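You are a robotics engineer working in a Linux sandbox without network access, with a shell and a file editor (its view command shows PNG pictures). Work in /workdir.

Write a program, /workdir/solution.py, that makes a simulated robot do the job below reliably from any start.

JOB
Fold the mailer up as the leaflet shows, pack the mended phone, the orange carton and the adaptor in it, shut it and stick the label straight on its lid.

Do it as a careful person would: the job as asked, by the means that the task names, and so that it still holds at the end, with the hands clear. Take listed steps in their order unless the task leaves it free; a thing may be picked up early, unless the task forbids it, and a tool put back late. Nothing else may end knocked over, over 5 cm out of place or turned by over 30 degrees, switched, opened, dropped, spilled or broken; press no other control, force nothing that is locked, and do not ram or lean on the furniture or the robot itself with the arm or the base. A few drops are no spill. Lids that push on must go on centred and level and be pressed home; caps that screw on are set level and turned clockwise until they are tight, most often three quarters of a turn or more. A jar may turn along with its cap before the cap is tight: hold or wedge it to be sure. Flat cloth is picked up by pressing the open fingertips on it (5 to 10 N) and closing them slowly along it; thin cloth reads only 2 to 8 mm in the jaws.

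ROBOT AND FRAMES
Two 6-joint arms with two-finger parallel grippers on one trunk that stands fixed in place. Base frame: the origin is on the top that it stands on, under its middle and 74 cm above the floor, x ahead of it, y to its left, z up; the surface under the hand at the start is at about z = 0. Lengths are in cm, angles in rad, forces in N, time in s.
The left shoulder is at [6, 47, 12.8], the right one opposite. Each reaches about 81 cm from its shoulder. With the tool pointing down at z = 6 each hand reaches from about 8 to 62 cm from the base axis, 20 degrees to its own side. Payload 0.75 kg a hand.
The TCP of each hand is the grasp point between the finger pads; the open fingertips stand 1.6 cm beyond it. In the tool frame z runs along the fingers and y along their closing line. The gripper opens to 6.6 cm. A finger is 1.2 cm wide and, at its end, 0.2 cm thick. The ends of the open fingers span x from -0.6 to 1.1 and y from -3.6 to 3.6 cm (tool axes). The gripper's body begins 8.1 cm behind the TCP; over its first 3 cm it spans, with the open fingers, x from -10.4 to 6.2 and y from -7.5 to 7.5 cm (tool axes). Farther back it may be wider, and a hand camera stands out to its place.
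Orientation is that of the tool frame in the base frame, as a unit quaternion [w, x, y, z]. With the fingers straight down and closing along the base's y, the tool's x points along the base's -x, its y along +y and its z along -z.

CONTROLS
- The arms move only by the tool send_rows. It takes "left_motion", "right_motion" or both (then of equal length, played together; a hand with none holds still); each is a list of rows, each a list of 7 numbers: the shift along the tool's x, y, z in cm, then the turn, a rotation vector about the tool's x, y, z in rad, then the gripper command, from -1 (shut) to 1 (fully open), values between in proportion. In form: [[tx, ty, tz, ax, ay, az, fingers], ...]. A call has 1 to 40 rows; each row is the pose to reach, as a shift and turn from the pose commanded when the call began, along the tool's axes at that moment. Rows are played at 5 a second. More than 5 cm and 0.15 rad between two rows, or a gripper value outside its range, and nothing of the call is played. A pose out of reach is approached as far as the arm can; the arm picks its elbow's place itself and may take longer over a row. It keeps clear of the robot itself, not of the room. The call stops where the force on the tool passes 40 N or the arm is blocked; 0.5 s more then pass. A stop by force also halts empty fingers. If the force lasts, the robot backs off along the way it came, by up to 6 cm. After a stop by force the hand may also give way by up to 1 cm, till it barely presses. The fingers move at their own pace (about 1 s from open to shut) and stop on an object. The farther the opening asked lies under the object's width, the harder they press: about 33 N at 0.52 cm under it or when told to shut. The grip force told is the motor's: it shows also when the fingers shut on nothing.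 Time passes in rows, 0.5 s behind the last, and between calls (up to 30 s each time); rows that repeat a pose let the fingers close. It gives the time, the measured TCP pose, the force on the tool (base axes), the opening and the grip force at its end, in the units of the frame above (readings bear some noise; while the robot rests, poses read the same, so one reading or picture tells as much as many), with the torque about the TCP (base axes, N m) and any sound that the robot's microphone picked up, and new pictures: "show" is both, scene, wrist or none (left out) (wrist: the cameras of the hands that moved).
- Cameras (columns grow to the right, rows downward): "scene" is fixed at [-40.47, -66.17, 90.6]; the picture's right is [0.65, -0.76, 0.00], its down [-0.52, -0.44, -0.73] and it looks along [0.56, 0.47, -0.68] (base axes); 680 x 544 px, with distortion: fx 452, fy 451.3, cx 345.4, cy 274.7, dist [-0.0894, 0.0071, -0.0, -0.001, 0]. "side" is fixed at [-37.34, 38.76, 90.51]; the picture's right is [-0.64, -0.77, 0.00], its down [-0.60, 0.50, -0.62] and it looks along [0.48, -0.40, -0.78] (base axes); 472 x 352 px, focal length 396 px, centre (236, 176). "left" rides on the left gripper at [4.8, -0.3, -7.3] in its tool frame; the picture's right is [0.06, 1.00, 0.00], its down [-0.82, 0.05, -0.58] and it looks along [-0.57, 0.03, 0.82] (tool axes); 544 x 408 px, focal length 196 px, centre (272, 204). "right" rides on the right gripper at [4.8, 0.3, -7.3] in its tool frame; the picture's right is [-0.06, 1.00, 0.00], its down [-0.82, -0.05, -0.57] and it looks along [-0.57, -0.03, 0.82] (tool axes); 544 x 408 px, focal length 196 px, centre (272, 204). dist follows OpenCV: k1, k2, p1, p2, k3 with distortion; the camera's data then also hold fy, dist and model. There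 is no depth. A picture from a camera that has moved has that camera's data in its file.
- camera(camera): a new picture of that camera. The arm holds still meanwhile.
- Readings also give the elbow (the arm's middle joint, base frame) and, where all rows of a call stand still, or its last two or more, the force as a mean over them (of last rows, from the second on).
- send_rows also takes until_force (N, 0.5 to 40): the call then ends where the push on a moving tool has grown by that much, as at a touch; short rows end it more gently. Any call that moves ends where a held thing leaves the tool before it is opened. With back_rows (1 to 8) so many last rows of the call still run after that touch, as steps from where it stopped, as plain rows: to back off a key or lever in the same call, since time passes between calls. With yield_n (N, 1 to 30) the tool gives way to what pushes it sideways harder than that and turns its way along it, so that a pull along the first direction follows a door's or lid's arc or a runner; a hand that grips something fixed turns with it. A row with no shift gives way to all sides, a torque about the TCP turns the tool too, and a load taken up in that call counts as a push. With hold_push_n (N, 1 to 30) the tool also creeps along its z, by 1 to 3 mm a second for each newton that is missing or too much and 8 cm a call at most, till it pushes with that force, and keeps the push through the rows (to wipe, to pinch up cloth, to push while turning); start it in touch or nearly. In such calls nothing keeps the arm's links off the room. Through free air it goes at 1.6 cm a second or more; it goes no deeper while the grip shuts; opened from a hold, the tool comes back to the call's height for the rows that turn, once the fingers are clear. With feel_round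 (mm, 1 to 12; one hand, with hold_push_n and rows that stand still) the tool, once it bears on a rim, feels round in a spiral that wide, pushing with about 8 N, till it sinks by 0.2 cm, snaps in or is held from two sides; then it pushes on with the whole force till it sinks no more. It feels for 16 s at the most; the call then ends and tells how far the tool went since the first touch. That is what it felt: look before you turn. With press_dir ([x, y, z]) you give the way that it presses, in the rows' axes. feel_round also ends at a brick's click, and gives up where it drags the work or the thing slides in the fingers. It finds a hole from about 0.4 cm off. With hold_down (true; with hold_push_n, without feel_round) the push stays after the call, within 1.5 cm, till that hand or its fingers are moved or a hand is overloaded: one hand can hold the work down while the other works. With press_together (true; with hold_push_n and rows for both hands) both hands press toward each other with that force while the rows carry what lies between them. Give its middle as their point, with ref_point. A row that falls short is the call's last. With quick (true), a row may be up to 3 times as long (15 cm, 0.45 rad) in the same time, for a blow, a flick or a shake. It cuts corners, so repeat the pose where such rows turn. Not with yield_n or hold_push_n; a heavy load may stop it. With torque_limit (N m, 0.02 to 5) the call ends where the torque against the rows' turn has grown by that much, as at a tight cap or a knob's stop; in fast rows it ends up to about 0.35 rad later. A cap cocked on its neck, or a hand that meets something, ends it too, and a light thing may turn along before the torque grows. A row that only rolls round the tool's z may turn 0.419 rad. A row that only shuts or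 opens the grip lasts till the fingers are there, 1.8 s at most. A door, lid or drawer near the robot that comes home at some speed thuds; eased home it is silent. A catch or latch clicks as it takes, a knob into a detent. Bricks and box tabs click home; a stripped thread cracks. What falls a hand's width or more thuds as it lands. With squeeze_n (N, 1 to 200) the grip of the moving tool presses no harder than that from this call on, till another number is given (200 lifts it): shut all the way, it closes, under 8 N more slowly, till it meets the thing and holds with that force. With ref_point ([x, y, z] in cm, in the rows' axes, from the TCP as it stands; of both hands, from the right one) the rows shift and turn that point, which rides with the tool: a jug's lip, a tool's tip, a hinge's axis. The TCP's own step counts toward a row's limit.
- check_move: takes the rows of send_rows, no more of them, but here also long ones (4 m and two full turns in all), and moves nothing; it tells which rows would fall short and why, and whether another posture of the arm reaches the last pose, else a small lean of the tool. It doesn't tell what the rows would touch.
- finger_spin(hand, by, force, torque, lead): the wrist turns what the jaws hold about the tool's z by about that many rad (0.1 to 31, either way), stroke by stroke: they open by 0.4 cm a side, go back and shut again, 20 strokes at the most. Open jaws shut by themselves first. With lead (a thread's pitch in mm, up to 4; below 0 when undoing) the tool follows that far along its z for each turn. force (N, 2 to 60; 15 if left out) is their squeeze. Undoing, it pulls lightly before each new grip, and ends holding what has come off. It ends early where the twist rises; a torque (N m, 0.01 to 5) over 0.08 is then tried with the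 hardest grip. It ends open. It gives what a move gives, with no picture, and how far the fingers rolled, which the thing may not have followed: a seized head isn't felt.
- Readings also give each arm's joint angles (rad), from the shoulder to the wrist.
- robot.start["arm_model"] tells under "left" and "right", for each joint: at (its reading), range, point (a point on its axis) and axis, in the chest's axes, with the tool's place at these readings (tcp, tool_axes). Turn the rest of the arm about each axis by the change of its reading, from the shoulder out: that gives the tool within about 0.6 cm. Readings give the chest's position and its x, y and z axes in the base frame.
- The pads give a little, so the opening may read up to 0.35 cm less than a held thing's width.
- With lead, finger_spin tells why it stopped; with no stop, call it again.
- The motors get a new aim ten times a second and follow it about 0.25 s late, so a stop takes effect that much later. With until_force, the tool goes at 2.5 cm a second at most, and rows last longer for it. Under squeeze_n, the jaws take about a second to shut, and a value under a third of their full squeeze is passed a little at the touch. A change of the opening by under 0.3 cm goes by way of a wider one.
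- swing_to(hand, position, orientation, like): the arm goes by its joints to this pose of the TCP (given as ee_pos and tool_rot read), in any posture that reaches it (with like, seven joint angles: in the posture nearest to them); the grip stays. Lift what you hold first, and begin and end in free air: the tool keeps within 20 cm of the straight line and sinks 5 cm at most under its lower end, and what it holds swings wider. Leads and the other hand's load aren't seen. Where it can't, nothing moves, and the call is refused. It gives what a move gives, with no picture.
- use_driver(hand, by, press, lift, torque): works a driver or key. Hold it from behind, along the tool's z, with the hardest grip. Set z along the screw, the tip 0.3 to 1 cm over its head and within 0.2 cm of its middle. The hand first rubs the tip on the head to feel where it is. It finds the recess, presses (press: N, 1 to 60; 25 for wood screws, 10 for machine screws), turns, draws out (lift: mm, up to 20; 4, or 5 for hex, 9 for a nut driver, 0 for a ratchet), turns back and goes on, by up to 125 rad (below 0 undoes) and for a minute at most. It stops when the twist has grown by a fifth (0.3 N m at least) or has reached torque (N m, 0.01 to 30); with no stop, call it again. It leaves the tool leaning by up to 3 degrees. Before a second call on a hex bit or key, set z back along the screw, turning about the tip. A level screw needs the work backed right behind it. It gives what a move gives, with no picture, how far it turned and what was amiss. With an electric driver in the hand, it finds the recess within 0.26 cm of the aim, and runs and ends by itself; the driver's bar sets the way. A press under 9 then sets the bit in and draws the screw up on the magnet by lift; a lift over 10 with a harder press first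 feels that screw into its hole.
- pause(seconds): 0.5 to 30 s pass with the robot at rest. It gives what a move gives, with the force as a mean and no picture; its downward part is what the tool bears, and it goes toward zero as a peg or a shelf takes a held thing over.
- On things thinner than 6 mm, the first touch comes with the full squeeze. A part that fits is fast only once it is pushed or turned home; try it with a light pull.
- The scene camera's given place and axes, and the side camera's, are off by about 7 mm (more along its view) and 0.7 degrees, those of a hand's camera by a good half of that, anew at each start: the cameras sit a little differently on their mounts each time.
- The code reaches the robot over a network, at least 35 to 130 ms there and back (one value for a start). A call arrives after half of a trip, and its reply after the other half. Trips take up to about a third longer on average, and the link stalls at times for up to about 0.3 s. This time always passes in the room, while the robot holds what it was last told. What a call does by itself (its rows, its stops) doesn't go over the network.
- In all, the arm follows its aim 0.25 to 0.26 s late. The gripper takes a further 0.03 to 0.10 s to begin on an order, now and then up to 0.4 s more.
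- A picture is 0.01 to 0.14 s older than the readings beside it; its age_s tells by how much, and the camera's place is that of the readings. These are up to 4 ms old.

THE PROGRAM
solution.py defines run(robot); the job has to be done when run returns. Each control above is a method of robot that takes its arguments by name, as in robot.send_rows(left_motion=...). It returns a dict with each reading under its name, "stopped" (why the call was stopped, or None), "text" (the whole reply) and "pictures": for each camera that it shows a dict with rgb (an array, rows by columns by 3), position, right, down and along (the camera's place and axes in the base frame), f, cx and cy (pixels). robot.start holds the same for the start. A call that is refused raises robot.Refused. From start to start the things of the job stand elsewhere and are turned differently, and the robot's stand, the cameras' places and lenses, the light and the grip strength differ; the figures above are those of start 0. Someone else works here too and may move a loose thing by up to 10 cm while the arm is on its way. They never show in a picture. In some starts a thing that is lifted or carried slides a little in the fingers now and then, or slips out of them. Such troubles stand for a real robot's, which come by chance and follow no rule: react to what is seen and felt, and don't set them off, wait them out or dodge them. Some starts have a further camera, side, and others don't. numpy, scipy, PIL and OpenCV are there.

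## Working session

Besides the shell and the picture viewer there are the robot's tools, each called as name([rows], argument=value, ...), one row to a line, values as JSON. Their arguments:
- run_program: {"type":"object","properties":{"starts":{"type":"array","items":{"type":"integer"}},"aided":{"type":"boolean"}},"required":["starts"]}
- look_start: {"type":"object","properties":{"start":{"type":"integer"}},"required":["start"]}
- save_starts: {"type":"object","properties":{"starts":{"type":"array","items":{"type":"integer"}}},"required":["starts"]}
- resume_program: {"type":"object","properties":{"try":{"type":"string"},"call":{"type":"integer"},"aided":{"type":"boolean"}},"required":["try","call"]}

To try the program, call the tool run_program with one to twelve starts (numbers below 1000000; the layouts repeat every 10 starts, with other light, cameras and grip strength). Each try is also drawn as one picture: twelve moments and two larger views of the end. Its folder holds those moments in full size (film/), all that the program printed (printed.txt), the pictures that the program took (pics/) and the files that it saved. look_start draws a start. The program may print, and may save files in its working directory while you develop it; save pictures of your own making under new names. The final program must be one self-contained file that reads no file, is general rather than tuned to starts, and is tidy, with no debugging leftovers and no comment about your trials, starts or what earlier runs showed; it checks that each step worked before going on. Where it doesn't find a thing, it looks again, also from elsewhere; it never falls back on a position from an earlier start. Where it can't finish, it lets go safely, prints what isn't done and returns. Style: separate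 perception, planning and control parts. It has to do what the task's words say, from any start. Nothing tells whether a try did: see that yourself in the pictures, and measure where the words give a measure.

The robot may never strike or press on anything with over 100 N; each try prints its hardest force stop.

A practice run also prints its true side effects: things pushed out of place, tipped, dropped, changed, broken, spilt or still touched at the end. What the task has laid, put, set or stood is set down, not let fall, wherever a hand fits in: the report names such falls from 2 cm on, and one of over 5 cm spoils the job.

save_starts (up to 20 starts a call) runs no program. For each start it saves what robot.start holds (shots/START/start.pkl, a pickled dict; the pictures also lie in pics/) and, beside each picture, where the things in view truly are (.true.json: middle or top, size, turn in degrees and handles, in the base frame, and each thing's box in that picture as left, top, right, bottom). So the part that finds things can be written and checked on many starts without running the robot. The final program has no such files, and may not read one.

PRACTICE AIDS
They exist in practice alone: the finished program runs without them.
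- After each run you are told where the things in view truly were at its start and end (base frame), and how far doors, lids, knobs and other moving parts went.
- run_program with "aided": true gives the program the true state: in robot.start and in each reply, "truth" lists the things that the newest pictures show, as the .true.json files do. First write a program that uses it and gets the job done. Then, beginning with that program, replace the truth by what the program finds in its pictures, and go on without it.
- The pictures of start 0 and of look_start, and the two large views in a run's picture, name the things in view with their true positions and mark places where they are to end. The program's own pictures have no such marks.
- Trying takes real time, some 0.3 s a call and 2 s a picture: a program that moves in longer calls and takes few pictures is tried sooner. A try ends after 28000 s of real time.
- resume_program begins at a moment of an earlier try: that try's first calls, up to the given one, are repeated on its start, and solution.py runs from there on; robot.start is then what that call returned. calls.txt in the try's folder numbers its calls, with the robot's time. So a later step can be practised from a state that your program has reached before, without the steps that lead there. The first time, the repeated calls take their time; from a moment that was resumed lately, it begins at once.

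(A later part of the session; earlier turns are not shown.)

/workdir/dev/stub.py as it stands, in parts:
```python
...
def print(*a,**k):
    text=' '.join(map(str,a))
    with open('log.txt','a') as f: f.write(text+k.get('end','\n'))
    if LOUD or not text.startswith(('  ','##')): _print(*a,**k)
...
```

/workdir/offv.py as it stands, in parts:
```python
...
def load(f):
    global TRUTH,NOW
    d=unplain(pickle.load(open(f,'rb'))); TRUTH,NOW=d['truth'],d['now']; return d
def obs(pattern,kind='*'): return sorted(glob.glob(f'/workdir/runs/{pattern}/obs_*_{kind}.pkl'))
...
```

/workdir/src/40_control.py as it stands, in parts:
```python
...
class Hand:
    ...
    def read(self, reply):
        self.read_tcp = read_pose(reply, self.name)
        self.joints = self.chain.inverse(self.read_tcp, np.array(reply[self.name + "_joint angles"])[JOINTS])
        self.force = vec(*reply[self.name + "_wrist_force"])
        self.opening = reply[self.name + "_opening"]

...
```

```bash
cd /workdir && sed -n 330,640p src/50_job.py; cat dev/stub.py
```

```text
        self.draw_back(hand, 6, 2)
        self.travel(hand, moves.under_wing(3, 6))
        self.observe(base=self.angle("back"))
        self.press(self.right, self.right.moves.on_base_from_front())
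        self.observe(base=0)
        self.go(hand, moves.under_wing(3), moves.under_wing())
        self.go(hand, *[moves.behind_back_wall(*row) for row in BACK_WALL_UP])
        self.rig.wait(2)
        self.go(hand, *[moves.behind_back_wall(*row) for row in BACK_WALL_RELEASE])
        self.go(hand, (hand.goal.shifted(self.mailer.pose.R @ vec(3, 14, 4)), 0), speed=12, frame=BASE_FRAME)
        self.observe(back=72)

    def fold_front_wall(self):
        hand, moves = self.right, self.right.moves
        self.draw_back(hand, 2, 2)
        self.travel(hand, moves.at_front(-15.5, 5))
        self.observe()
        self.press(self.left, self.left.moves.on_base_at_back())
        self.observe(base=0)
        self.go(hand, moves.at_front(-15, 3), moves.at_front(-14.5, 0.6), moves.at_front(-12.3, 0.6), speed=10)
        self.go(hand, *map(moves.behind_front_wall, np.linspace(8, 135, 10)))
        self.draw_back(self.left, 9, 2)
        self.go(hand, *map(moves.behind_front_wall, np.linspace(135, 165, 4)))
        self.go(hand, *map(moves.behind_front_wall, np.linspace(165, 60, 7)), moves.at_front(-12, 10), speed=12)
        self.observe(front=74)

    def prop_back_wall(self):
        """Bends the right back ear backwards: it then stands on the table and keeps the back wall upright."""
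        hand, round_ear = self.right, self.right.moves.round_back_ear
        self.shift_mailer(self.left, "walls")
        self.lean_wall(87)
        self.travel(hand, backed(round_ear(self.angle("back"), self.angle("backearR"), 3), 5))
        self.observe(front=87)
        wall, ear = self.angle("back"), self.angle("backearR")
        self.go(hand, backed(round_ear(wall, ear, 3), 4), round_ear(wall, ear, 3))
        self.stay(hand, gap=0, rows=3)
        self.go(hand, *[round_ear(92, angle) for angle in np.linspace(ear, -102, 8)], speed=10)
        self.rig.wait(8)
        self.go(hand, *[round_ear(90, angle) for angle in np.linspace(-102, -60, 4)], round_ear(90, -60, 3),
                backed(round_ear(88, -60, 3), 4.5), backed(round_ear(88, -30, 3), 6), backed(round_ear(88, 0, 3), 8), speed=10)
        self.observe(back=84, backearR=-58)

    def fold_ear(self, hand, wall):
        name = wall + "ear" + hand.moves.suffix
        self.hold_wall(self.other(hand))
        for stroke in EAR_STROKES[wall]:
            ear, top = partial(hand.moves.behind_ear, wall, stroke), stroke[-1][0]
            if self.angle(name) > 0.55 * top - 10 and top < 150:
                continue
            self.travel(hand, ear(self.angle(name) - 20))
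            self.go(hand, *map(ear, np.linspace(self.angle(name) - 20, top, 14)), speed=10)
            self.rig.wait(1.5)
            self.go(hand, *map(ear, np.linspace(top, 0.55 * top - 20, 7)), speed=12)
            self.draw_back(hand, 3)
            self.observe(**{name: 0.53 * top})

    def roll_side(self, hand):
        """Raises a side, curls its inner wall down over the ears, and presses its tabs in."""
        moves, s = hand.moves, hand.moves.suffix
        if not self.clicked and self.angle("backearR") > -56 and self.angle("inner" + s) > 30:
            self.prop_back_wall()
        self.hold_wall(self.other(hand))
        outer, inner = self.angle("outer" + s), self.angle("inner" + s)
        if outer > 80 and inner > 80:
            self.travel(hand, backed(moves.astride_side(*SIDE_PRESS, 3.6), 7))
        elif inner > 30:
            self.travel(hand, backed(moves.regaining_side(outer), 6))
            self.lean_wall(89, 16)
            self.go(hand, *map(moves.regaining_side, np.linspace(outer, 90, 5)), speed=5)
            self.curl_side(hand, SIDE_DOWN[2:])
        else:
            if outer < 25:
                self.get_under_side(hand)
            else:
                self.travel(hand, moves.raising_side(outer - 15, *look_up(SIDE_UP, outer - 15)))
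            self.raise_side(hand, [row for row in SIDE_UP if row[0] > outer - 15])
            self.curl_side(hand, SIDE_DOWN)
        self.press_tabs(hand)

    def get_under_side(self, hand):
        """The other hand lifts the front. A slide to the right meanwhile swings the propping ear out further."""
        moves, holder = hand.moves, self.other(hand)
        slide = vec(-0.5, -1.5, 0) * (not self.clicked)
        self.travel(hand, moves.under_side(26.5, 4))
        self.stay(holder, push=np.zeros(3), rows=1)
        grip = (self.mailer.pose.inv() @ holder.tip).shifted(slide)
        self.go(holder, (grip.shifted((0.4, 0, 3.2)), 0))
        self.mailer.pose = self.mailer.pose @ Pose(slide)
        self.go(hand, moves.under_side(26, 0.3), moves.under_side(24, 0.3))
        self.go(holder, (grip.shifted(-slide), 0))
        self.stay(holder, push=-10 * EZ)
        self.observe()

    def raise_side(self, hand, rows):
        moves, s = hand.moves, hand.moves.suffix
        lean = 88 if self.clicked else 95
        self.lean_wall(lean)
        self.observe(front=min(lean, 92))
        self.go(hand, *[moves.raising_side(*row) for row in rows])
        self.go(hand, *[moves.curling_side(*row) for row in SIDE_OVER], speed=6)
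        self.lean_wall(89, 16)
        self.observe(**{"front": 87, "outer" + s: 90, "top" + s: 47, "inner" + s: 11})

    def curl_side(self, hand, rows):
        moves, s = hand.moves, hand.moves.suffix
        self.go(hand, *[moves.curling_side(*row) for row in rows], moves.astride_side(-1.2, 2.5, 5, 3.6),
                moves.astride_side(*SIDE_PRESS, 3.6), speed=5)
        self.observe(**{"outer" + s: 90, "top" + s: 85, "inner" + s: 62})

    def press_tabs(self, hand):
        """A hard squeeze brings the inner wall's tabs over their slots, a light one keeps them there,
        and the gripper's body presses them in."""
        moves, s, clicks = hand.moves, hand.moves.suffix, self.rig.clicks
        self.go(hand, moves.astride_side(*SIDE_PRESS, 2.2), opened(moves.astride_side(*SIDE_PRESS, 0.9), 0), speed=3)
        self.stay(hand, rows=3)
        self.stay(hand, gap=0.8)
        self.go(hand, raised((hand.goal, 0.8), -0.7), speed=3, frame=BASE_FRAME)
        hand.push_depth = 10
        for force in (12, 22):
            self.stay(hand, push=-force * EZ, rows=3)
        hand.push_depth = 0
        if self.rig.clicks > clicks:
            self.clicked.add(hand)
        self.stay(hand, 3, np.zeros(3))
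        self.draw_back(hand, 9, 1)
        self.observe(**{"top" + s: 86, "inner" + s: 93})

    def fold_wing(self, hand):
        name, wing = "wing" + hand.moves.suffix, hand.moves.behind_wing
        self.hold_wall(self.other(hand))
        self.lean_wall(90)
        first = wing(self.angle(name) - 28, self.angle("lid") + self.angle("back") - 86)
        self.travel(hand, first)
        self.go(hand, *map(wing, np.arange(min(self.angle(name) - 20, 100), 115, 9)), speed=2.5)
        self.go(hand, *map(wing, np.linspace(120, 176, 7)), wing(176, -13), speed=6)
        self.rig.wait(1)
        self.go(hand, *[wing(angle, 0) for angle in np.linspace(176, 65, 7)], speed=12)
        self.draw_back(hand, 3)
        self.observe(**{name: 97})

    def fold_tuck(self):
        hand, round_tuck = self.left, self.left.moves.round_tuck
        self.hold_wall(self.right)
        self.travel(hand, backed(round_tuck(self.angle("lid"), self.angle("tuck"), 4), 5))
        self.observe()
        lid, tuck = self.angle("lid") + self.angle("back") - 85, self.angle("tuck")
        self.go(hand, round_tuck(lid, tuck, 4))
        self.stay(hand, gap=0, rows=3)
        self.go(hand, *[round_tuck(*row) for row in np.linspace((lid, tuck), (-5, 114), 9)])
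        self.go(hand, *[round_tuck(*row) for row in np.linspace((-5, 114), (-2, 62), 5)], round_tuck(-2, 62, 4),
                backed(round_tuck(-2, 62, 4), 5))
        self.observe(tuck=59)

    # -- packing --

    def pick(self, name):
        """Takes a thing from the table, after a last look from right above it."""
        hand = self.left
        if self.carried:
            return
        for _ in range(6):
            block = self.blocks[name]
            grasp = grasp_for(hand, block, self.room(hand, but=name))
            if grasp is None:
                self.nudge(name)
                continue
            self.travel(hand, (grasp.shifted(6 * EZ), FULL_OPENING), BASE_FRAME)
            seen = locate_item(name, [self.rig.look(hand.name)], block)
            if seen is None:
                self.find_items([name])
                continue
            self.blocks[name] = seen
            grasp = grasp_for(hand, seen, self.room(hand, but=name))
            if grasp and np.linalg.norm(grasp.minus(hand.goal)[[0, 1, 5]] * (1, 1, 5)) < 1.5:
                break
        else:
            raise Failed(f"the hand finds no way to take the {name}")
        self.go(hand, (grasp.shifted(3.5 * EZ), FULL_OPENING), (grasp, FULL_OPENING), speed=6, frame=BASE_FRAME)
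        self.stay(hand, gap=0, rows=3)
        if abs(hand.opening - ITEMS[name][1] + 0.15) > 0.5:
            raise Failed(f"the {name} is not in the fingers, which closed to {hand.opening} cm")
        self.carried, block = name, self.blocks.pop(name)
        hand.load = Block(hand.tip.inv() @ block.pose, block.size).balls()
        self.go(hand, (grasp.shifted(4 * EZ), 0), frame=BASE_FRAME)

    def nudge(self, name):
        """Pushes a thing out from where the hand cannot take it."""
        hand, block = self.left, self.blocks[name]
        out = unit((block.pose.p - hand.chain.points[0]) * [1, 1, 0])
        way = block.pose.R[:, 0] * np.sign(block.pose.R[:, 0] @ out)
        start = Pose((*(block.pose.p - way * (block.size[0] / 2 + 1.3))[:2], 0.5), turn(np.cross(EZ, out), 22) @ tool_axes(-EZ, -out))
        self.travel(hand, (start.shifted(9 * EZ), 0), BASE_FRAME)
        self.go(hand, (start, 0), (start.shifted(10 * way), 0), speed=6, frame=BASE_FRAME)
        self.go(hand, (start.shifted(9.5 * way), 0), (start.shifted(9 * way + 8 * EZ), 0), frame=BASE_FRAME)
        self.find_items([name])

    def release(self, gap):
        self.left.load, self.carried = NO_LOAD, None
        self.stay(self.left, gap=gap, rows=3)

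    def set_down(self, spot):
        hand, name = self.left, self.carried
        tip = grasp_for(hand, spot, self.room(hand))
        self.travel(hand, (tip.shifted(4 * EZ), 0), BASE_FRAME)
        self.go(hand, (tip.shifted(0.8 * EZ), 0), frame=BASE_FRAME)
        self.go(hand, (tip.shifted(-0.1 * EZ), 0), speed=3, frame=BASE_FRAME)
        self.release(FULL_OPENING)
        self.blocks[name] = spot
        self.draw_back(hand, 6)

    def pack(self, name):
        hand, way = self.left, partial(self.left.moves.packing, name)
        self.let_go_of_wall()
        if not self.packed:
            self.park(self.right)
        self.pick(name)
        self.travel(hand, (way(0), 0))
        self.observe()
        self.go(hand, (way(1), 0), (way(2), 0), speed=6)
        self.go(hand, (way(3), 0), speed=3)
        gap = hand.opening + 0.65
        self.release(gap)
        self.go(hand, (way(3).shifted(2 * EZ), gap), speed=5)
        self.go(hand, (way(1), 3), (way(0), 3))
        self.observe()
        self.packed.add(name)

    # -- shutting and labelling --

    def shut_lid(self):
        """The open fingers straddle the crease of lid and tuck flap, and lead the flap in behind the front wall."""
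        hand, moves = self.left, self.left.moves
        first = moves.astride_lid(180 - self.angle("back") - self.angle("lid"), self.angle("tuck"), *LID_DOWN[0][2:])
        self.travel(hand, opened(backed(first, 4), 6))
        self.observe()
        self.go(hand, first, speed=6)
        self.go(hand, *[moves.astride_lid(*row) for a, b in zip(LID_DOWN, LID_DOWN[1:]) for row in np.linspace(a, b, 4)[1:]], speed=6)
        self.go(hand, *[moves.on_lid(*row) for row in LID_HOME], speed=5)
        self.stay(hand, push=-12 * EZ, rows=3)
        self.draw_back(hand, 8, 2)
        self.observe(back=90, lid=90, tuck=88)

    def take_label(self):
        """The front finger flips the label's overhanging end up, and the fingers pinch it."""
        hand = self.right
        at = partial(hand.moves.with_label, elevation=78)
        self.travel(hand, at(-5.2, 5, gap=FULL_OPENING), self.label)
        if not self.note_label(locate_label([self.rig.look(hand.name)], self.label)):
            raise Failed("the label is not where it was")
        overhang = (self.label.inv() @ self.feeder_edge)[0] + LABEL[0] / 2
        self.go(hand, at(-5.3, 3, gap=FULL_OPENING), at(-5.1, -1.15, gap=FULL_OPENING), speed=4, frame=self.label)
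        for angle in range(0, 76, 15):
            x, z = -4.1 + overhang * (1 - cosd(angle)), overhang * sind(angle) - 1.15
            self.go(hand, *[at(x, z, gap=FULL_OPENING)] * 3, speed=2, frame=self.label)
        self.go(hand, *[at(x, z, gap=gap) for gap in (3, 1, 0, 0, 0)], speed=2, frame=self.label)
        self.go(hand, *[at(x, z) for x, z in ((-1.6, 3), (-1, 5), (1, 7), (2, 10), (2, 14))], speed=3, frame=self.label)
        hand.load = ball_row((0, 0, 1), (0, 0, 6), 3, 4)

    def stick_label(self):
        """Lays the far end on the lid first; the other hand dabs it down while this one lets go."""
        hand, helper = self.right, self.left
        self.park(helper)
        self.take_label()
        self.travel(hand, hand.moves.with_label(-1.6, LID_TOP + 8, 42))
        self.travel(helper, helper.moves.dabbing(2.5, 2, 7))
        self.observe()
        held = locate_held_label(self.rig.look(helper.name), hand.tip)
        if held is None:
            raise Failed("the label is not in the fingers")
        free, askew = held

        def at(angle, back=0.0, rise=0.0, gap=0):
            pose, _ = hand.moves.with_label(LID_MIDDLE + LABEL[0] / 2 - free * cosd(angle) - back,
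                                            LID_TOP + max(free * sind(angle), 0.7) + rise, 42, gap)
            return pose @ askew.inv(), gap

        hand.load = NO_LOAD
        self.go(hand, at(42, rise=1), *map(at, (42, 36, 25, 12, 5)), speed=3)
        self.dab(3, 0)
        out = LABEL[0] - free
        self.go(hand, at(5, gap=2), at(5, gap=2), at(5, out, gap=2), at(5, out + 1, 0.2, 2), at(5, out + 3.5, 1.3, 2), speed=3)
        self.go(hand, at(5, out + 3.5, 7, 2))
        self.park(hand)
        for u, v in ((0, 0), (-3.3, 2), (-3.3, -2), (0.5, -2), (3.8, -2), (3.8, 2), (0.5, 2)):
            self.dab(u, v)
        self.draw_back(helper, 8, 2)
        self.observe()
        self.labelled = True

    def dab(self, u, v):
        hand, moves = self.left, self.left.moves
        hand.push = np.zeros(3)
        self.go(hand, raised((self.mailer.pose.inv() @ hand.goal, 0), 1.2), moves.dabbing(u, v, 1.5))
        self.go(hand, moves.dabbing(u, v, 0.25), speed=3)
        self.stay(hand, push=-8 * EZ)


def run(robot):
    job = Job(robot)
    steps = job.steps()
    for number, step in enumerate(steps):
        try:
            job.attempt(*step)
        except Failed as trouble:
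            print(f"Given up, as {trouble}. Not done: {'; '.join(title for title, *_ in steps[number:])}.")
            break
    else:
        print("The mailer is folded, packed, shut and labelled.")
    job.stand_back(keep_hold=False)


# ---------------- development harness ----------------
import pickle, time, os, sys, traceback, copy
np.set_printoptions(precision=2, suppress=True, linewidth=200)
_print=print; LOUD=False
def print(*a,**k):
    text=' '.join(map(str,a))
    with open('log.txt','a') as f: f.write(text+k.get('end','\n'))
    if LOUD or not text.startswith(('  ','##')): _print(*a,**k)
TRUTH={}; T0=time.time(); CALLS=[0]; NOW={}; CLOCK=[0]; SEEN={}
SHORT={'mailer lid':'lid','mailer tuck flap':'tuck','mailer back wall':'back','mailer front wall':'front'}
for _s,_n in(('left','L'),('right','R')):
    for _a,_b in(('lid wing','wing'),('back ear','backear'),('front ear','frontear'),('inner wall','inner'),('outer wall','outer'),('wall top','top')): SHORT[f'mailer {_s} {_a}']=_b+_n
LONG={'phone':'mended phone','carton':'orange carton','adaptor':'adaptor'}
PREV=[None]
def _note(reply):
    CLOCK[0]=reply.get('clock',CLOCK[0])
    odd=[l for l in reply['text'].split('\n') if l and not l.startswith(('taken','clock','left_','right_','chest','left joints allow','right joints allow','stops so far'))]
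    if odd and CALLS[0]: print('   >> call',CALLS[0],' | '.join(odd)[:90],*([PREV[0],'->',[reply.get(h+'_wrist_force') for h in HANDS]] if reply.get('stopped') else []))
    if 'left_wrist_force' in reply: PREV[0]=[reply.get(h+'_wrist_force') for h in HANDS]
    for t in reply.get('truth') or []:
        TRUTH[t['name']]=t; SEEN[t['name']]=CALLS[0]
        if 'now' in t: NOW[SHORT[t['name']]]=t['now']
class Spy:
    def __init__(s,r): s._r=r; s.start=r.start; s.Refused=r.Refused
    def __getattr__(s,n):
        f=getattr(s._r,n)
        def g(**kw):
            r=f(**kw); CALLS[0]+=1; _note(r); return r
        return g
def true_mailer():
    t=TRUTH['mailer']; tilt=t['tilt']; yaw=t['yaw']+90; c=vec(*t['centre'])
    base=float(np.degrees(np.arcsin(np.clip((c[2]-.15)/6.15,0,1)))) if tilt>2 else 0
    return flat_pose(*(c[:2]-6.15*(1-cosd(base))*vec(cosd(yaw),sind(yaw))),yaw),{**NOW,'base':base}
def true_item(n): t=TRUTH[LONG[n]]; return Block.standing(*t['centre'][:2],t['yaw']+90,ITEMS[n])
def true_label():
    t=TRUTH['label']; F=flat_pose(*t['centre'][:2],t['yaw']+90,7.5)
    return F@Pose((-(4.5-t['size'][1]/2),0,0)) if t['size'][1]<8.5 else F
def fmt(a): return ' '.join(f'{k}={v:.0f}' for k,v in a.items() if abs(v)>1.5)
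def plain(o):
    if isinstance(o,Pose): return ('@Pose',o.p,o.R)
    if isinstance(o,Block): return ('@Block',plain(o.pose),o.size)
    if isinstance(o,Hand): return ('@Hand',o.name)
    if isinstance(o,View): return ('@View',dict(name=o.name,png=cv2.imencode('.png',o.rgb)[1],pose=plain(o.pose),focal=o.focal,centre=o.centre,dist=o.dist,joints=o.joints,opening=o.opening))
    if isinstance(o,dict): return {k:plain(v) for k,v in o.items()}
    if isinstance(o,(list,tuple,set)): return type(o)(plain(v) for v in o)
    return o
def unplain(o,hands=None):
    if isinstance(o,tuple) and o and isinstance(o[0],str) and o[0][0]=='@':
        if o[0]=='@Pose': return Pose(o[1],o[2])
        if o[0]=='@Block': return Block(unplain(o[1]),o[2])
        if o[0]=='@Hand': return hands[o[1]]
        d=o[1]; P=unplain(d['pose'])
        v=View(dict(rgb=cv2.imdecode(d['png'],1),position=P.p,right=P.R[:,0],down=P.R[:,1],along=P.R[:,2],f=d['focal'][0],fy=d['focal'][1],cx=d['centre'][0]+.5,cy=d['centre'][1]+.5,dist=d['dist']),d['name'])
        v.joints,v.opening=d['joints'],d['opening']; return v
    if isinstance(o,dict): return {k:unplain(v,hands) for k,v in o.items()}
    if isinstance(o,(list,tuple,set)): return type(o)(unplain(v,hands) for v in o)
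    return o
JOB=[None]; STEP=['']
def dump(kind,**d):
    j=JOB[0]
    pickle.dump(plain(dict(d,kind=kind,step=STEP[0],truth=dict(TRUTH),now=dict(NOW),age={k:CALLS[0]-c for k,c in SEEN.items()},mailer=dict(j.mailer.__dict__),blocks=j.blocks,
        tips={n:h.tip for n,h in j.rig.hands.items()},values={n:h.model.values for n,h in j.rig.hands.items()})),open(f'obs_{CALLS[0]:04d}_{kind}.pkl','wb'))
def save_state(job,number,first):
    S=dict(number=number,calls=CALLS[0],start=first,now=dict(NOW),truth=dict(TRUTH),seen=dict(SEEN),mailer=job.mailer.__dict__,fixed=job.rig.fixed_cameras,clicks=job.rig.clicks,
      job={k:v for k,v in job.__dict__.items() if k not in('rig','left','right','mailer','phases')},
      hands={n:dict({k:v for k,v in h.__dict__.items() if k not in('chain','model','moves')},values=h.model.values) for n,h in job.rig.hands.items()})
    pickle.dump(plain(S),open(f'state_{number:02d}.pkl','wb'))
def load_state(robot,path):
    S=pickle.load(open('/workdir/runs/'+path,'rb')); spy=Spy(robot); spy.start=S['start']; job=Job(spy); S=unplain(S,job.rig.hands)
    CALLS[0]=S['calls']; NOW.update(S['now']); TRUTH.update(S['truth']); SEEN.update(S['seen']); job.__dict__.update(S['job']); job.mailer.__dict__.update(S['mailer'])
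    job.rig.fixed_cameras,job.rig.clicks=S['fixed'],S['clicks']
    for n,h in job.rig.hands.items(): h.model.values=S['hands'][n].pop('values'); h.__dict__.update(S['hands'][n])
    return job,S['number'],S['start']
RESUME=None; STOP=99; USE_TRUTH={'mailer','items','label'}; MAXFAIL=2
def wrap_perception():
    g=globals()
    for meth in('track','search'):
        def f(self,views,*a,_real=getattr(Mailer,meth,None),_n=meth,**k):
            dump(_n,views=views,args=a); msg=''; r=True
            if _real and 'mailer' not in USE_TRUTH: t=time.time(); r=_real(self,views,*a,**k); msg=f' [{r} {time.time()-t:.1f}s]'
            if self.pose is None: return r
            if 'mailer' in TRUTH:
                P,A=true_mailer()
                if 'mailer' in USE_TRUTH: self.pose,self.angles=P,A
                else:
                    e=self.pose.minus(P); msg+=f' ERR {e[:2]} {np.degrees(e[5]):.1f} '+' '.join(f'{k}{self.angles.get(k,0)-v:+.0f}' for k,v in A.items() if abs(self.angles.get(k,0)-v)>5)
                print(f'  c{CALLS[0]} {P.p[:2]} {P.yaw:.0f} t{TRUTH["mailer"]["tilt"]}',fmt({k:v for k,v in A.items() if abs(v-LAST.get(k,0))>2.5}),msg); LAST.update({k:v for k,v in A.items() if abs(v-LAST.get(k,0))>2.5})
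            else: print(f'  c{CALLS[0]} {self.pose.p[:2]} {self.pose.yaw:.0f}',fmt({k:v for k,v in self.angles.items() if abs(v-LAST.get(k,0))>2.5}),msg); LAST.update({k:v for k,v in self.angles.items() if abs(v-LAST.get(k,0))>2.5})
            return r
        setattr(Mailer,meth,f)
    def item(name,views,*a,_real=g.get('locate_item')):
        dump('item'+name,views=views,args=a)
        if 'items' in USE_TRUTH: return true_item(name) if LONG[name] in TRUTH else None
        r=_real(name,views,*a); t=true_item(name) if LONG[name] in TRUTH else None
        print('  ',name,None if r is None else (r.pose.p.round(1),round(r.pose.yaw)),'' if t is None or r is None else f'ERR {(r.pose.p-t.pose.p)[:2]} {wrap(r.pose.yaw-t.pose.yaw,180):.0f}'); return r
    def label(views,*a,_real=g.get('locate_label')):
        dump('label',views=views,args=a)
        if 'label' in USE_TRUTH: return true_label() if 'label' in TRUTH else None
        r=_real(views,*a); t=true_label() if 'label' in TRUTH else None
        print('   label',None if r is None else (r.p.round(1),round(r.yaw)),'' if t is None or r is None else f'ERR {(r.p-t.p)[:2]} {wrap(r.yaw-t.yaw):.0f}'); return r
    def held(view,tip,_real=g.get('locate_held_label')):
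        dump('held',views=[view],args=(tip,)); t=TRUTH.get('label'); T=None
        if t:
            c=tip.inv()@vec(*t['centre']); T=(c[2]+4.5,Pose((c[0],0,0)))
        if 'label' in USE_TRUTH: print('   held',T[0],T[1].p); return T if abs(c[1])<2 and 0<c[2]<5 else None
        r=_real(view,tip); print('   held',r and (r[0].round(1),r[1].p.round(1),np.degrees(logm(r[1].R)).round(0)),'TRUE',T and (T[0].round(1),T[1].p.round(1))); return r
    g['locate_item'],g['locate_label'],g['locate_held_label']=item,label,held
LAST={}
def run(robot):
    wrap_perception()
    if RESUME: job,begin,first=load_state(robot,RESUME)
    else: _note(robot.start); job,begin,first=Job(Spy(robot)),0,robot.start
    JOB[0]=job; steps=job.steps(); FIRST[0]=first
    for number,step in list(enumerate(steps))[begin:STOP]:
        save_state(job,number,first); STEP[0]=step[0]; print(f'## {number} {step[0][:26]} c{CALLS[0]} {CLOCK[0]:.0f}s')
        try: job.attempt(*step,tries=MAXFAIL)
        except Failed as e: print('GIVEN UP',e); break
        except Exception: print(traceback.format_exc()); return
    else:
        save_state(job,number+1,first); print('END call',CALLS[0])
        if STOP>len(steps): job.stand_back(False)
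    for n in list(LONG.values())+['label']:
        if n in TRUTH and job.mailer.pose: t=TRUTH[n]; print(n,(job.mailer.pose.inv()@vec(*t['centre'])).round(1),round(wrap(t['yaw']-job.mailer.pose.yaw,180)),t['tilt'],t['foot_top_z'],end='; ')

def brief(h,t,cams=('side',),keys=None):
    j=JOB[0]
    for c in cams:
        if c in j.rig.fixed_cameras or c in j.rig.hands: j.rig.look(c)
    P,A=true_mailer(); Bi=P.inv(); s=h.moves.suffix; e=(Bi@h.tip).minus(Bi@h.goal)
    print(f'  c{CALLS[0]}',t,'tip',(Bi@h.tip).p.round(1),'err',e[:3].round(1),'F',(Bi.R@h.force).round(0),'w',h.opening,
          ' '.join(f'{k[:6]}={A.get(k,0):.0f}' for k in keys or ('outer'+s,'top'+s,'inner'+s,'front','back')),P.p[:2].round(1),round(P.yaw,1),TRUTH['mailer']['tilt'],'clk',j.rig.clicks)
FIRST=[None]
def mark(n): save_state(JOB[0],n,FIRST[0]); print('mark',n,'call',CALLS[0])
EXP=None
_run=run
def run(robot):
    if not EXP: return _run(robot)
    wrap_perception(); job,begin,FIRST[0]=load_state(robot,RESUME); JOB[0]=job
    try: EXP(job)
    except Exception: print(traceback.format_exc())

def _release(self,gap,_r=Job.release):
    P=true_mailer()[0] if 'mailer' in TRUTH else self.mailer.pose
    if DBG: self.rig.look('scene'); P=true_mailer()[0]; print('   release tip',(P.inv()@self.left.tip).p,'goal',(self.mailer.pose.inv()@self.left.goal).p,'box moved',(self.mailer.pose.inv()@P).p)
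    _r(self,gap)
Job.release=_release; DBG=False

def snap(cams=('right',)):
    for c in cams:
        v=JOB[0].rig.look(c); cv2.imwrite(f'snap_{CALLS[0]:04d}_{c}.png',v.rgb[...,::-1])
```

```bash
cd /workdir && cat off.py offv.py dev/e_track.py /tmp/v1.py mkj.sh; ls runs/098_start103 | head -80; ls runs/098_start103/obs* | wc -l; du -sh runs; df -h . | tail -1
```

```text
import glob,pickle,json,time
exec(''.join(open(f).read() for f in sorted(glob.glob('/workdir/src/[0-5]*.py'))))
np.set_printoptions(precision=2, suppress=True, linewidth=200)
START=pickle.load(open('/workdir/shots/2/start.pkl','rb'))
HH={n:Hand(START,n) for n in HANDS}
INAMES={'mended phone':'phone','orange carton':'carton','adaptor':'adaptor'}
def truth_of(s):
    T={}
    for k in (s%10,s%10+10):
        for f in glob.glob(f'/workdir/shots/{k}/pics/*.true.json'):
            for t in json.load(open(f))['things']: T.setdefault(t['name'],t)
    return T
def layout(s):
    T=truth_of(s); m=T['mailer']; l=T['label']; F=flat_pose(*l['centre'][:2],l['yaw']+90)
    return flat_pose(*m['centre'][:2],m['yaw']+90),{v:Block.standing(*T[k]['centre'][:2],T[k]['yaw']+90,ITEMS[v]) for k,v in INAMES.items()},F
def gp(room,balls,n=3,but=('table',)):
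    g=room.gaps(balls); return ' '.join(f'{k} {g[k]:.1f}' for k in sorted((k for k in g if k not in but),key=g.get)[:n])
exec(open('/workdir/off.py').read())
STUB=open('/workdir/dev/stub.py').read(); exec(STUB[STUB.index('SHORT={'):STUB.index('PREV=[None]')]); exec(STUB[STUB.index('def true_mailer'):STUB.index('JOB=[None]')])
def load(f):
    global TRUTH,NOW
    d=unplain(pickle.load(open(f,'rb'))); TRUTH,NOW=d['truth'],d['now']; return d
def obs(pattern,kind='*'): return sorted(glob.glob(f'/workdir/runs/{pattern}/obs_*_{kind}.pkl'))
def tag(f): return f.split('/')[-2].replace('_start','_')+':'+f.split('/')[-1][4:8]
def draw_model(im,v,P,A,col=(0,255,0),k=1):
    for n,p in panel_poses(A).items():
        pts=P@p@OUTLINES[n]
        for a,b in zip(pts,np.roll(pts,-1,0)):
            q=np.linspace(a,b,8); ok=v.depth(q)>1; px=((v.project(q)+.5)*k-.5)
            for i in range(7):
                if ok[i] and ok[i+1]: cv2.line(im,tuple((px[i]*8).astype(int).tolist()),tuple((px[i+1]*8).astype(int).tolist()),col,1,cv2.LINE_AA,3)
def crop(v,im,P,k=1,size=(320,240)):
    if v.name not in HANDS:
        c=v.project(P@vec(3,0,6))*k; h=int(v.focal[0]*30/v.depth(P.p)*k); x,y=int(c[0]),int(c[1]); im=np.pad(im,((400,400),(400,400),(0,0)))[400+y-h*3//4:400+y+h*3//4,400+x-h:400+x+h]
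    return cv2.resize(im,size,interpolation=cv2.INTER_AREA if im.shape[1]>size[0] else cv2.INTER_CUBIC)
exec(open('/workdir/offv.py').read())
import sys
from multiprocessing import Pool
cv2.setNumThreads(1)
def seq(a):
    run,cams=a; out=[]; M=None
    for f in obs(run,'track')+[]:
        d=load(f); P,A=true_mailer(); views=[v for v in d['views'] if v.name in cams]
        if M is None: M=Mailer(); M.__dict__.update(d['mailer'])
        else:
            # changes the job made to the prior since the last observation
            M.pose=M.pose@last[0].inv()@d['mailer']['pose']
            for k,x in d['mailer']['angles'].items():
                if abs(x-last[1].get(k,0))>.01: M.angles[k]=x
        t=time.time(); q=M.track(views,*d['args']); t=time.time()-t; last=(P,A)
        e=(P.inv()@M.pose); bad={k:round(M.angles[k]-x) for k,x in A.items() if abs(M.angles[k]-x)>THR and d['age'].get([n for n,s in SHORT.items() if s==k][0] if k!='base' else 'mailer',99)<4}
        out.append((tag(f),d['step'][:18],e.p[:2],e.yaw,bad,q,t))
        if np.linalg.norm(e.p[:2])>1.5 or any(abs(x)>25 for x in bad.values()): M.pose,M.angles=P,dict(A)
    return out
THR=7
cams=sys.argv[1].split(',')
with Pool(2) as p: R=p.map(seq,[(r,cams) for r in sys.argv[2:]],1)
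for out in R:
    for t,s,e,y,bad,q,dt in out:
        if np.linalg.norm(e)>.35 or abs(y)>1.6 or bad or q>QT if (QT:=12) else 0: print(t[4:],s,e.round(1),round(y,1),' '.join(f'{k}{x:+d}' for k,x in bad.items()),'q',round(q))
    E=np.array([[*o[2],o[3],o[5],o[6]] for o in out]); print('==',out[0][0],len(out),'median',np.median(E,0),'mad',np.median(abs(E[:,:3]),0))
exec(open('/workdir/offv.py').read())
import sys
rows=[]
for a in sys.argv[1:]:
    run,c=a.split(':'); d=load(glob.glob(f'/workdir/runs/{run}/obs_{int(c):04d}_*.pkl')[0]); P,A=true_mailer()
    M=Mailer(); M.__dict__.update(d['mailer']); M.track(d['views'],*(d['args'] or [{}])); r=[]
    print(a,fmt(M.angles),'\n',fmt(A))
    for v in d['views']:
        if v.name=='side': continue
        k=1 if v.name in HANDS else 4; im=cv2.resize(v.rgb[...,::-1],None,fx=k,fy=k,interpolation=cv2.INTER_CUBIC)
        S=Shape(M.pose,M.angles); vis=S.visible(v.pose.p)&(v.depth(S.points)>2)
        for p in (v.project(S.points[vis])+.5)*k-.5: cv2.circle(im,tuple(np.clip(p,-9,9999).astype(int).tolist()),1,(0,255,0),-1)
        if k>1:
            c0=(v.project(P@vec(0,0,5))*k).astype(int); im=im[c0[1]-204:c0[1]+204,c0[0]-220:c0[0]+220]
        r.append(im if k>1 else im[:,52:492])
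    rows.append(np.hstack(r))
cv2.imwrite('/workdir/pics/a.png',np.vstack(rows))
#!/bin/sh
# usage: ./mkj.sh 'python statements'   (development build)
cd /workdir; cat src/[0-5]*.py dev/stub.py > solution.py; printf '%s\n' "$1" >> solution.py; python3 -m pyflakes solution.py 2>/dev/null; python3 -c "exec(open('solution.py').read())"
calls.txt
film
film.png
log.txt
obs_0034_label.pkl
obs_0038_itemadaptor.pkl
obs_0038_itemcarton.pkl
obs_0038_itemphone.pkl
obs_0040_itemadaptor.pkl
obs_0054_track.pkl
obs_0062_track.pkl
obs_0071_track.pkl
obs_0085_track.pkl
obs_0098_track.pkl
obs_0104_track.pkl
obs_0112_track.pkl
obs_0121_track.pkl
obs_0127_track.pkl
obs_0135_track.pkl
obs_0144_track.pkl
obs_0154_track.pkl
obs_0159_track.pkl
obs_0165_track.pkl
obs_0174_track.pkl
obs_0190_track.pkl
obs_0199_track.pkl
obs_0209_track.pkl
obs_0220_track.pkl
obs_0225_track.pkl
obs_0232_track.pkl
obs_0237_track.pkl
obs_0249_track.pkl
obs_0262_track.pkl
obs_0267_track.pkl
obs_0277_track.pkl
obs_0286_track.pkl
obs_0296_track.pkl
obs_0307_track.pkl
obs_0312_track.pkl
obs_0319_track.pkl
obs_0324_track.pkl
obs_0336_track.pkl
obs_0348_track.pkl
obs_0366_track.pkl
obs_0372_track.pkl
obs_0380_track.pkl
obs_0387_track.pkl
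obs_0392_track.pkl
obs_0398_itemphone.pkl
obs_0406_track.pkl
obs_0415_track.pkl
obs_0417_itemcarton.pkl
obs_0425_track.pkl
obs_0434_track.pkl
obs_0436_itemadaptor.pkl
obs_0444_track.pkl
obs_0453_track.pkl
obs_0458_track.pkl
obs_0467_track.pkl
obs_0470_label.pkl
obs_0479_track.pkl
obs_0480_held.pkl
obs_0490_search.pkl
obs_0493_label.pkl
obs_0503_track.pkl
obs_0504_held.pkl
obs_0537_track.pkl
pics
printed.txt
solution.py
state_00.pkl
state_01.pkl
state_02.pkl
state_03.pkl
state_04.pkl
state_05.pkl
state_06.pkl
state_07.pkl
state_08.pkl
state_09.pkl
63
3.2G	runs
/dev/vda        252G  4.6G   77G   6% /
```

```bash
cd /workdir && cat > /tmp/v2.py <<'E'
exec(open('/workdir/offv.py').read())
rows=[]
for r in ['098_start101','098_start103','098_start106','098_start107','098_start108']:
    fs=obs(r,'item*'); print(r,[f.split('/')[-1][4:-4] for f in fs])
    row=[]
    for f in [fs[0]]+fs[3:5]:
        d=load(f); v=d['views'][-1]; row.append(cv2.resize(v.rgb[...,::-1],(408,306),interpolation=cv2.INTER_AREA))
    while len(row)<3: row.append(row[0]*0)
    rows.append(np.hstack(row))
cv2.imwrite('pics/a.png',np.vstack(rows))
E
python3 /tmp/v2.py
```

```text
098_start101 ['0038_itemadaptor', '0038_itemcarton', '0038_itemphone', '0040_itemcarton', '0050_itemadaptor']
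098_start103 ['0038_itemadaptor', '0038_itemcarton', '0038_itemphone', '0040_itemadaptor', '0398_itemphone', '0417_itemcarton', '0436_itemadaptor']
098_start106 ['0038_itemadaptor', '0038_itemcarton', '0038_itemphone', '0040_itemphone', '0050_itemadaptor', '0408_itemphone', '0427_itemcarton', '0446_itemadaptor']
098_start107 ['0038_itemadaptor', '0038_itemcarton', '0038_itemphone', '0040_itemphone', '0050_itemadaptor', '0441_itemphone', '0460_itemcarton', '0479_itemadaptor']
098_start108 ['0038_itemadaptor', '0038_itemcarton', '0038_itemphone', '0040_itemadaptor']
```

View /workdir/pics/a.png

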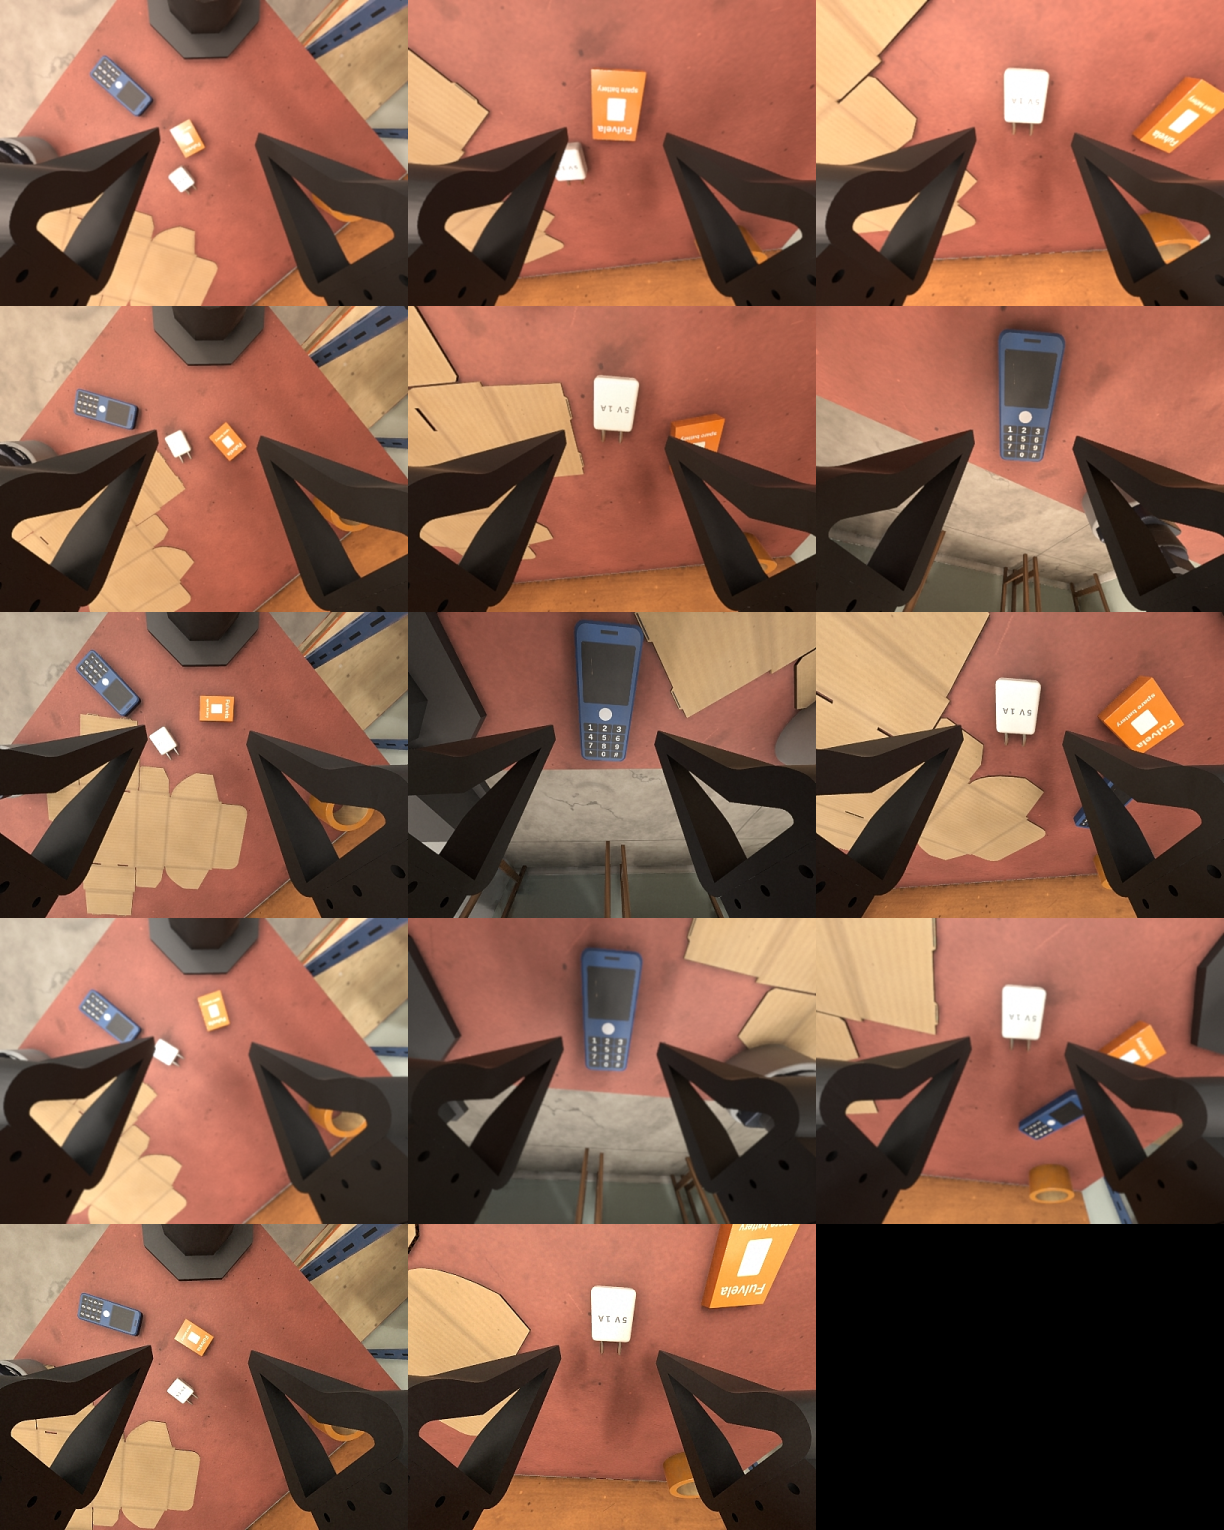

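```bash
cd /workdir && cat > /tmp/v3.py <<'E'
exec(open('/workdir/offv.py').read())
rows=[]
for r in ['098_start103','098_start106','098_start107','104_start103']:
    fs=obs(r,'label')[:2]+obs(r,'held')[:1]; print(r,[f.split('/')[-1][4:-4] for f in fs])
    row=[]
    for f in fs:
        d=load(f); v=d['views'][-1]; row.append(cv2.resize(v.rgb[...,::-1],(476,357),interpolation=cv2.INTER_AREA)); print(d['truth']['label'])
    while len(row)<3: row.append(np.zeros((357,476,3),np.uint8))
    rows.append(np.hstack(row))
cv2.imwrite('pics/a.png',np.vstack(rows[:3]))
E
python3 /tmp/v3.py | cut -c1-220; ls runs/*/obs*held.pkl
```

```text
098_start103 ['0034_label', '0470_label', '0480_held']
{'name': 'label', 'centre': [26.4, -45.7, 7.5], 'size': [6.0, 9.0, 0.0], 'yaw': -69.0, 'tilt': 0, 'foot_top_z': [7.4, 7.6]}
{'name': 'label', 'centre': [26.4, -45.7, 7.5], 'size': [6.0, 9.0, 0.0], 'yaw': -69.0, 'tilt': 0, 'foot_top_z': [7.4, 7.6]}
{'name': 'label', 'centre': [27.5, -45.3, 7.5], 'size': [6.0, 9.0, 0.0], 'yaw': -70.0, 'tilt': 0, 'foot_top_z': [7.5, 7.6]}
098_start106 ['0034_label', '0480_label', '0490_held']
{'name': 'label', 'centre': [27.7, -48.2, 7.5], 'size': [6.0, 9.0, 0.0], 'yaw': -124.0, 'tilt': 0, 'foot_top_z': [7.4, 7.6]}
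{'name': 'label', 'centre': [27.7, -48.2, 7.5], 'size': [6.0, 9.0, 0.0], 'yaw': -124.0, 'tilt': 0, 'foot_top_z': [7.4, 7.6]}
{'name': 'label', 'centre': [28.8, -48.9, 7.5], 'size': [6.0, 9.0, 0.0], 'yaw': -122.0, 'tilt': 0, 'foot_top_z': [7.5, 7.6]}
098_start107 ['0034_label', '0513_label', '0523_held']
{'name': 'label', 'centre': [24.1, -40.2, 9.0], 'size': [6.0, 9.0, 0.0], 'yaw': -82.0, 'tilt': 0, 'foot_top_z': [7.3, 10.6]}
{'name': 'label', 'centre': [24.1, -40.2, 9.0], 'size': [6.0, 9.0, 0.0], 'yaw': -82.0, 'tilt': 0, 'foot_top_z': [7.3, 10.6]}
{'name': 'label', 'centre': [28.1, 2.7, 13.3], 'size': [6.0, 9.0, 0.0], 'yaw': -89.0, 'tilt': 48, 'foot_top_z': [10.0, 16.6]}
104_start103 []
runs/098_start103/obs_0480_held.pkl
runs/098_start103/obs_0504_held.pkl
runs/098_start106/obs_0490_held.pkl
runs/098_start106/obs_0513_held.pkl
runs/098_start107/obs_0523_held.pkl
runs/101_start103/obs_0480_held.pkl
runs/101_start103/obs_0503_held.pkl
```

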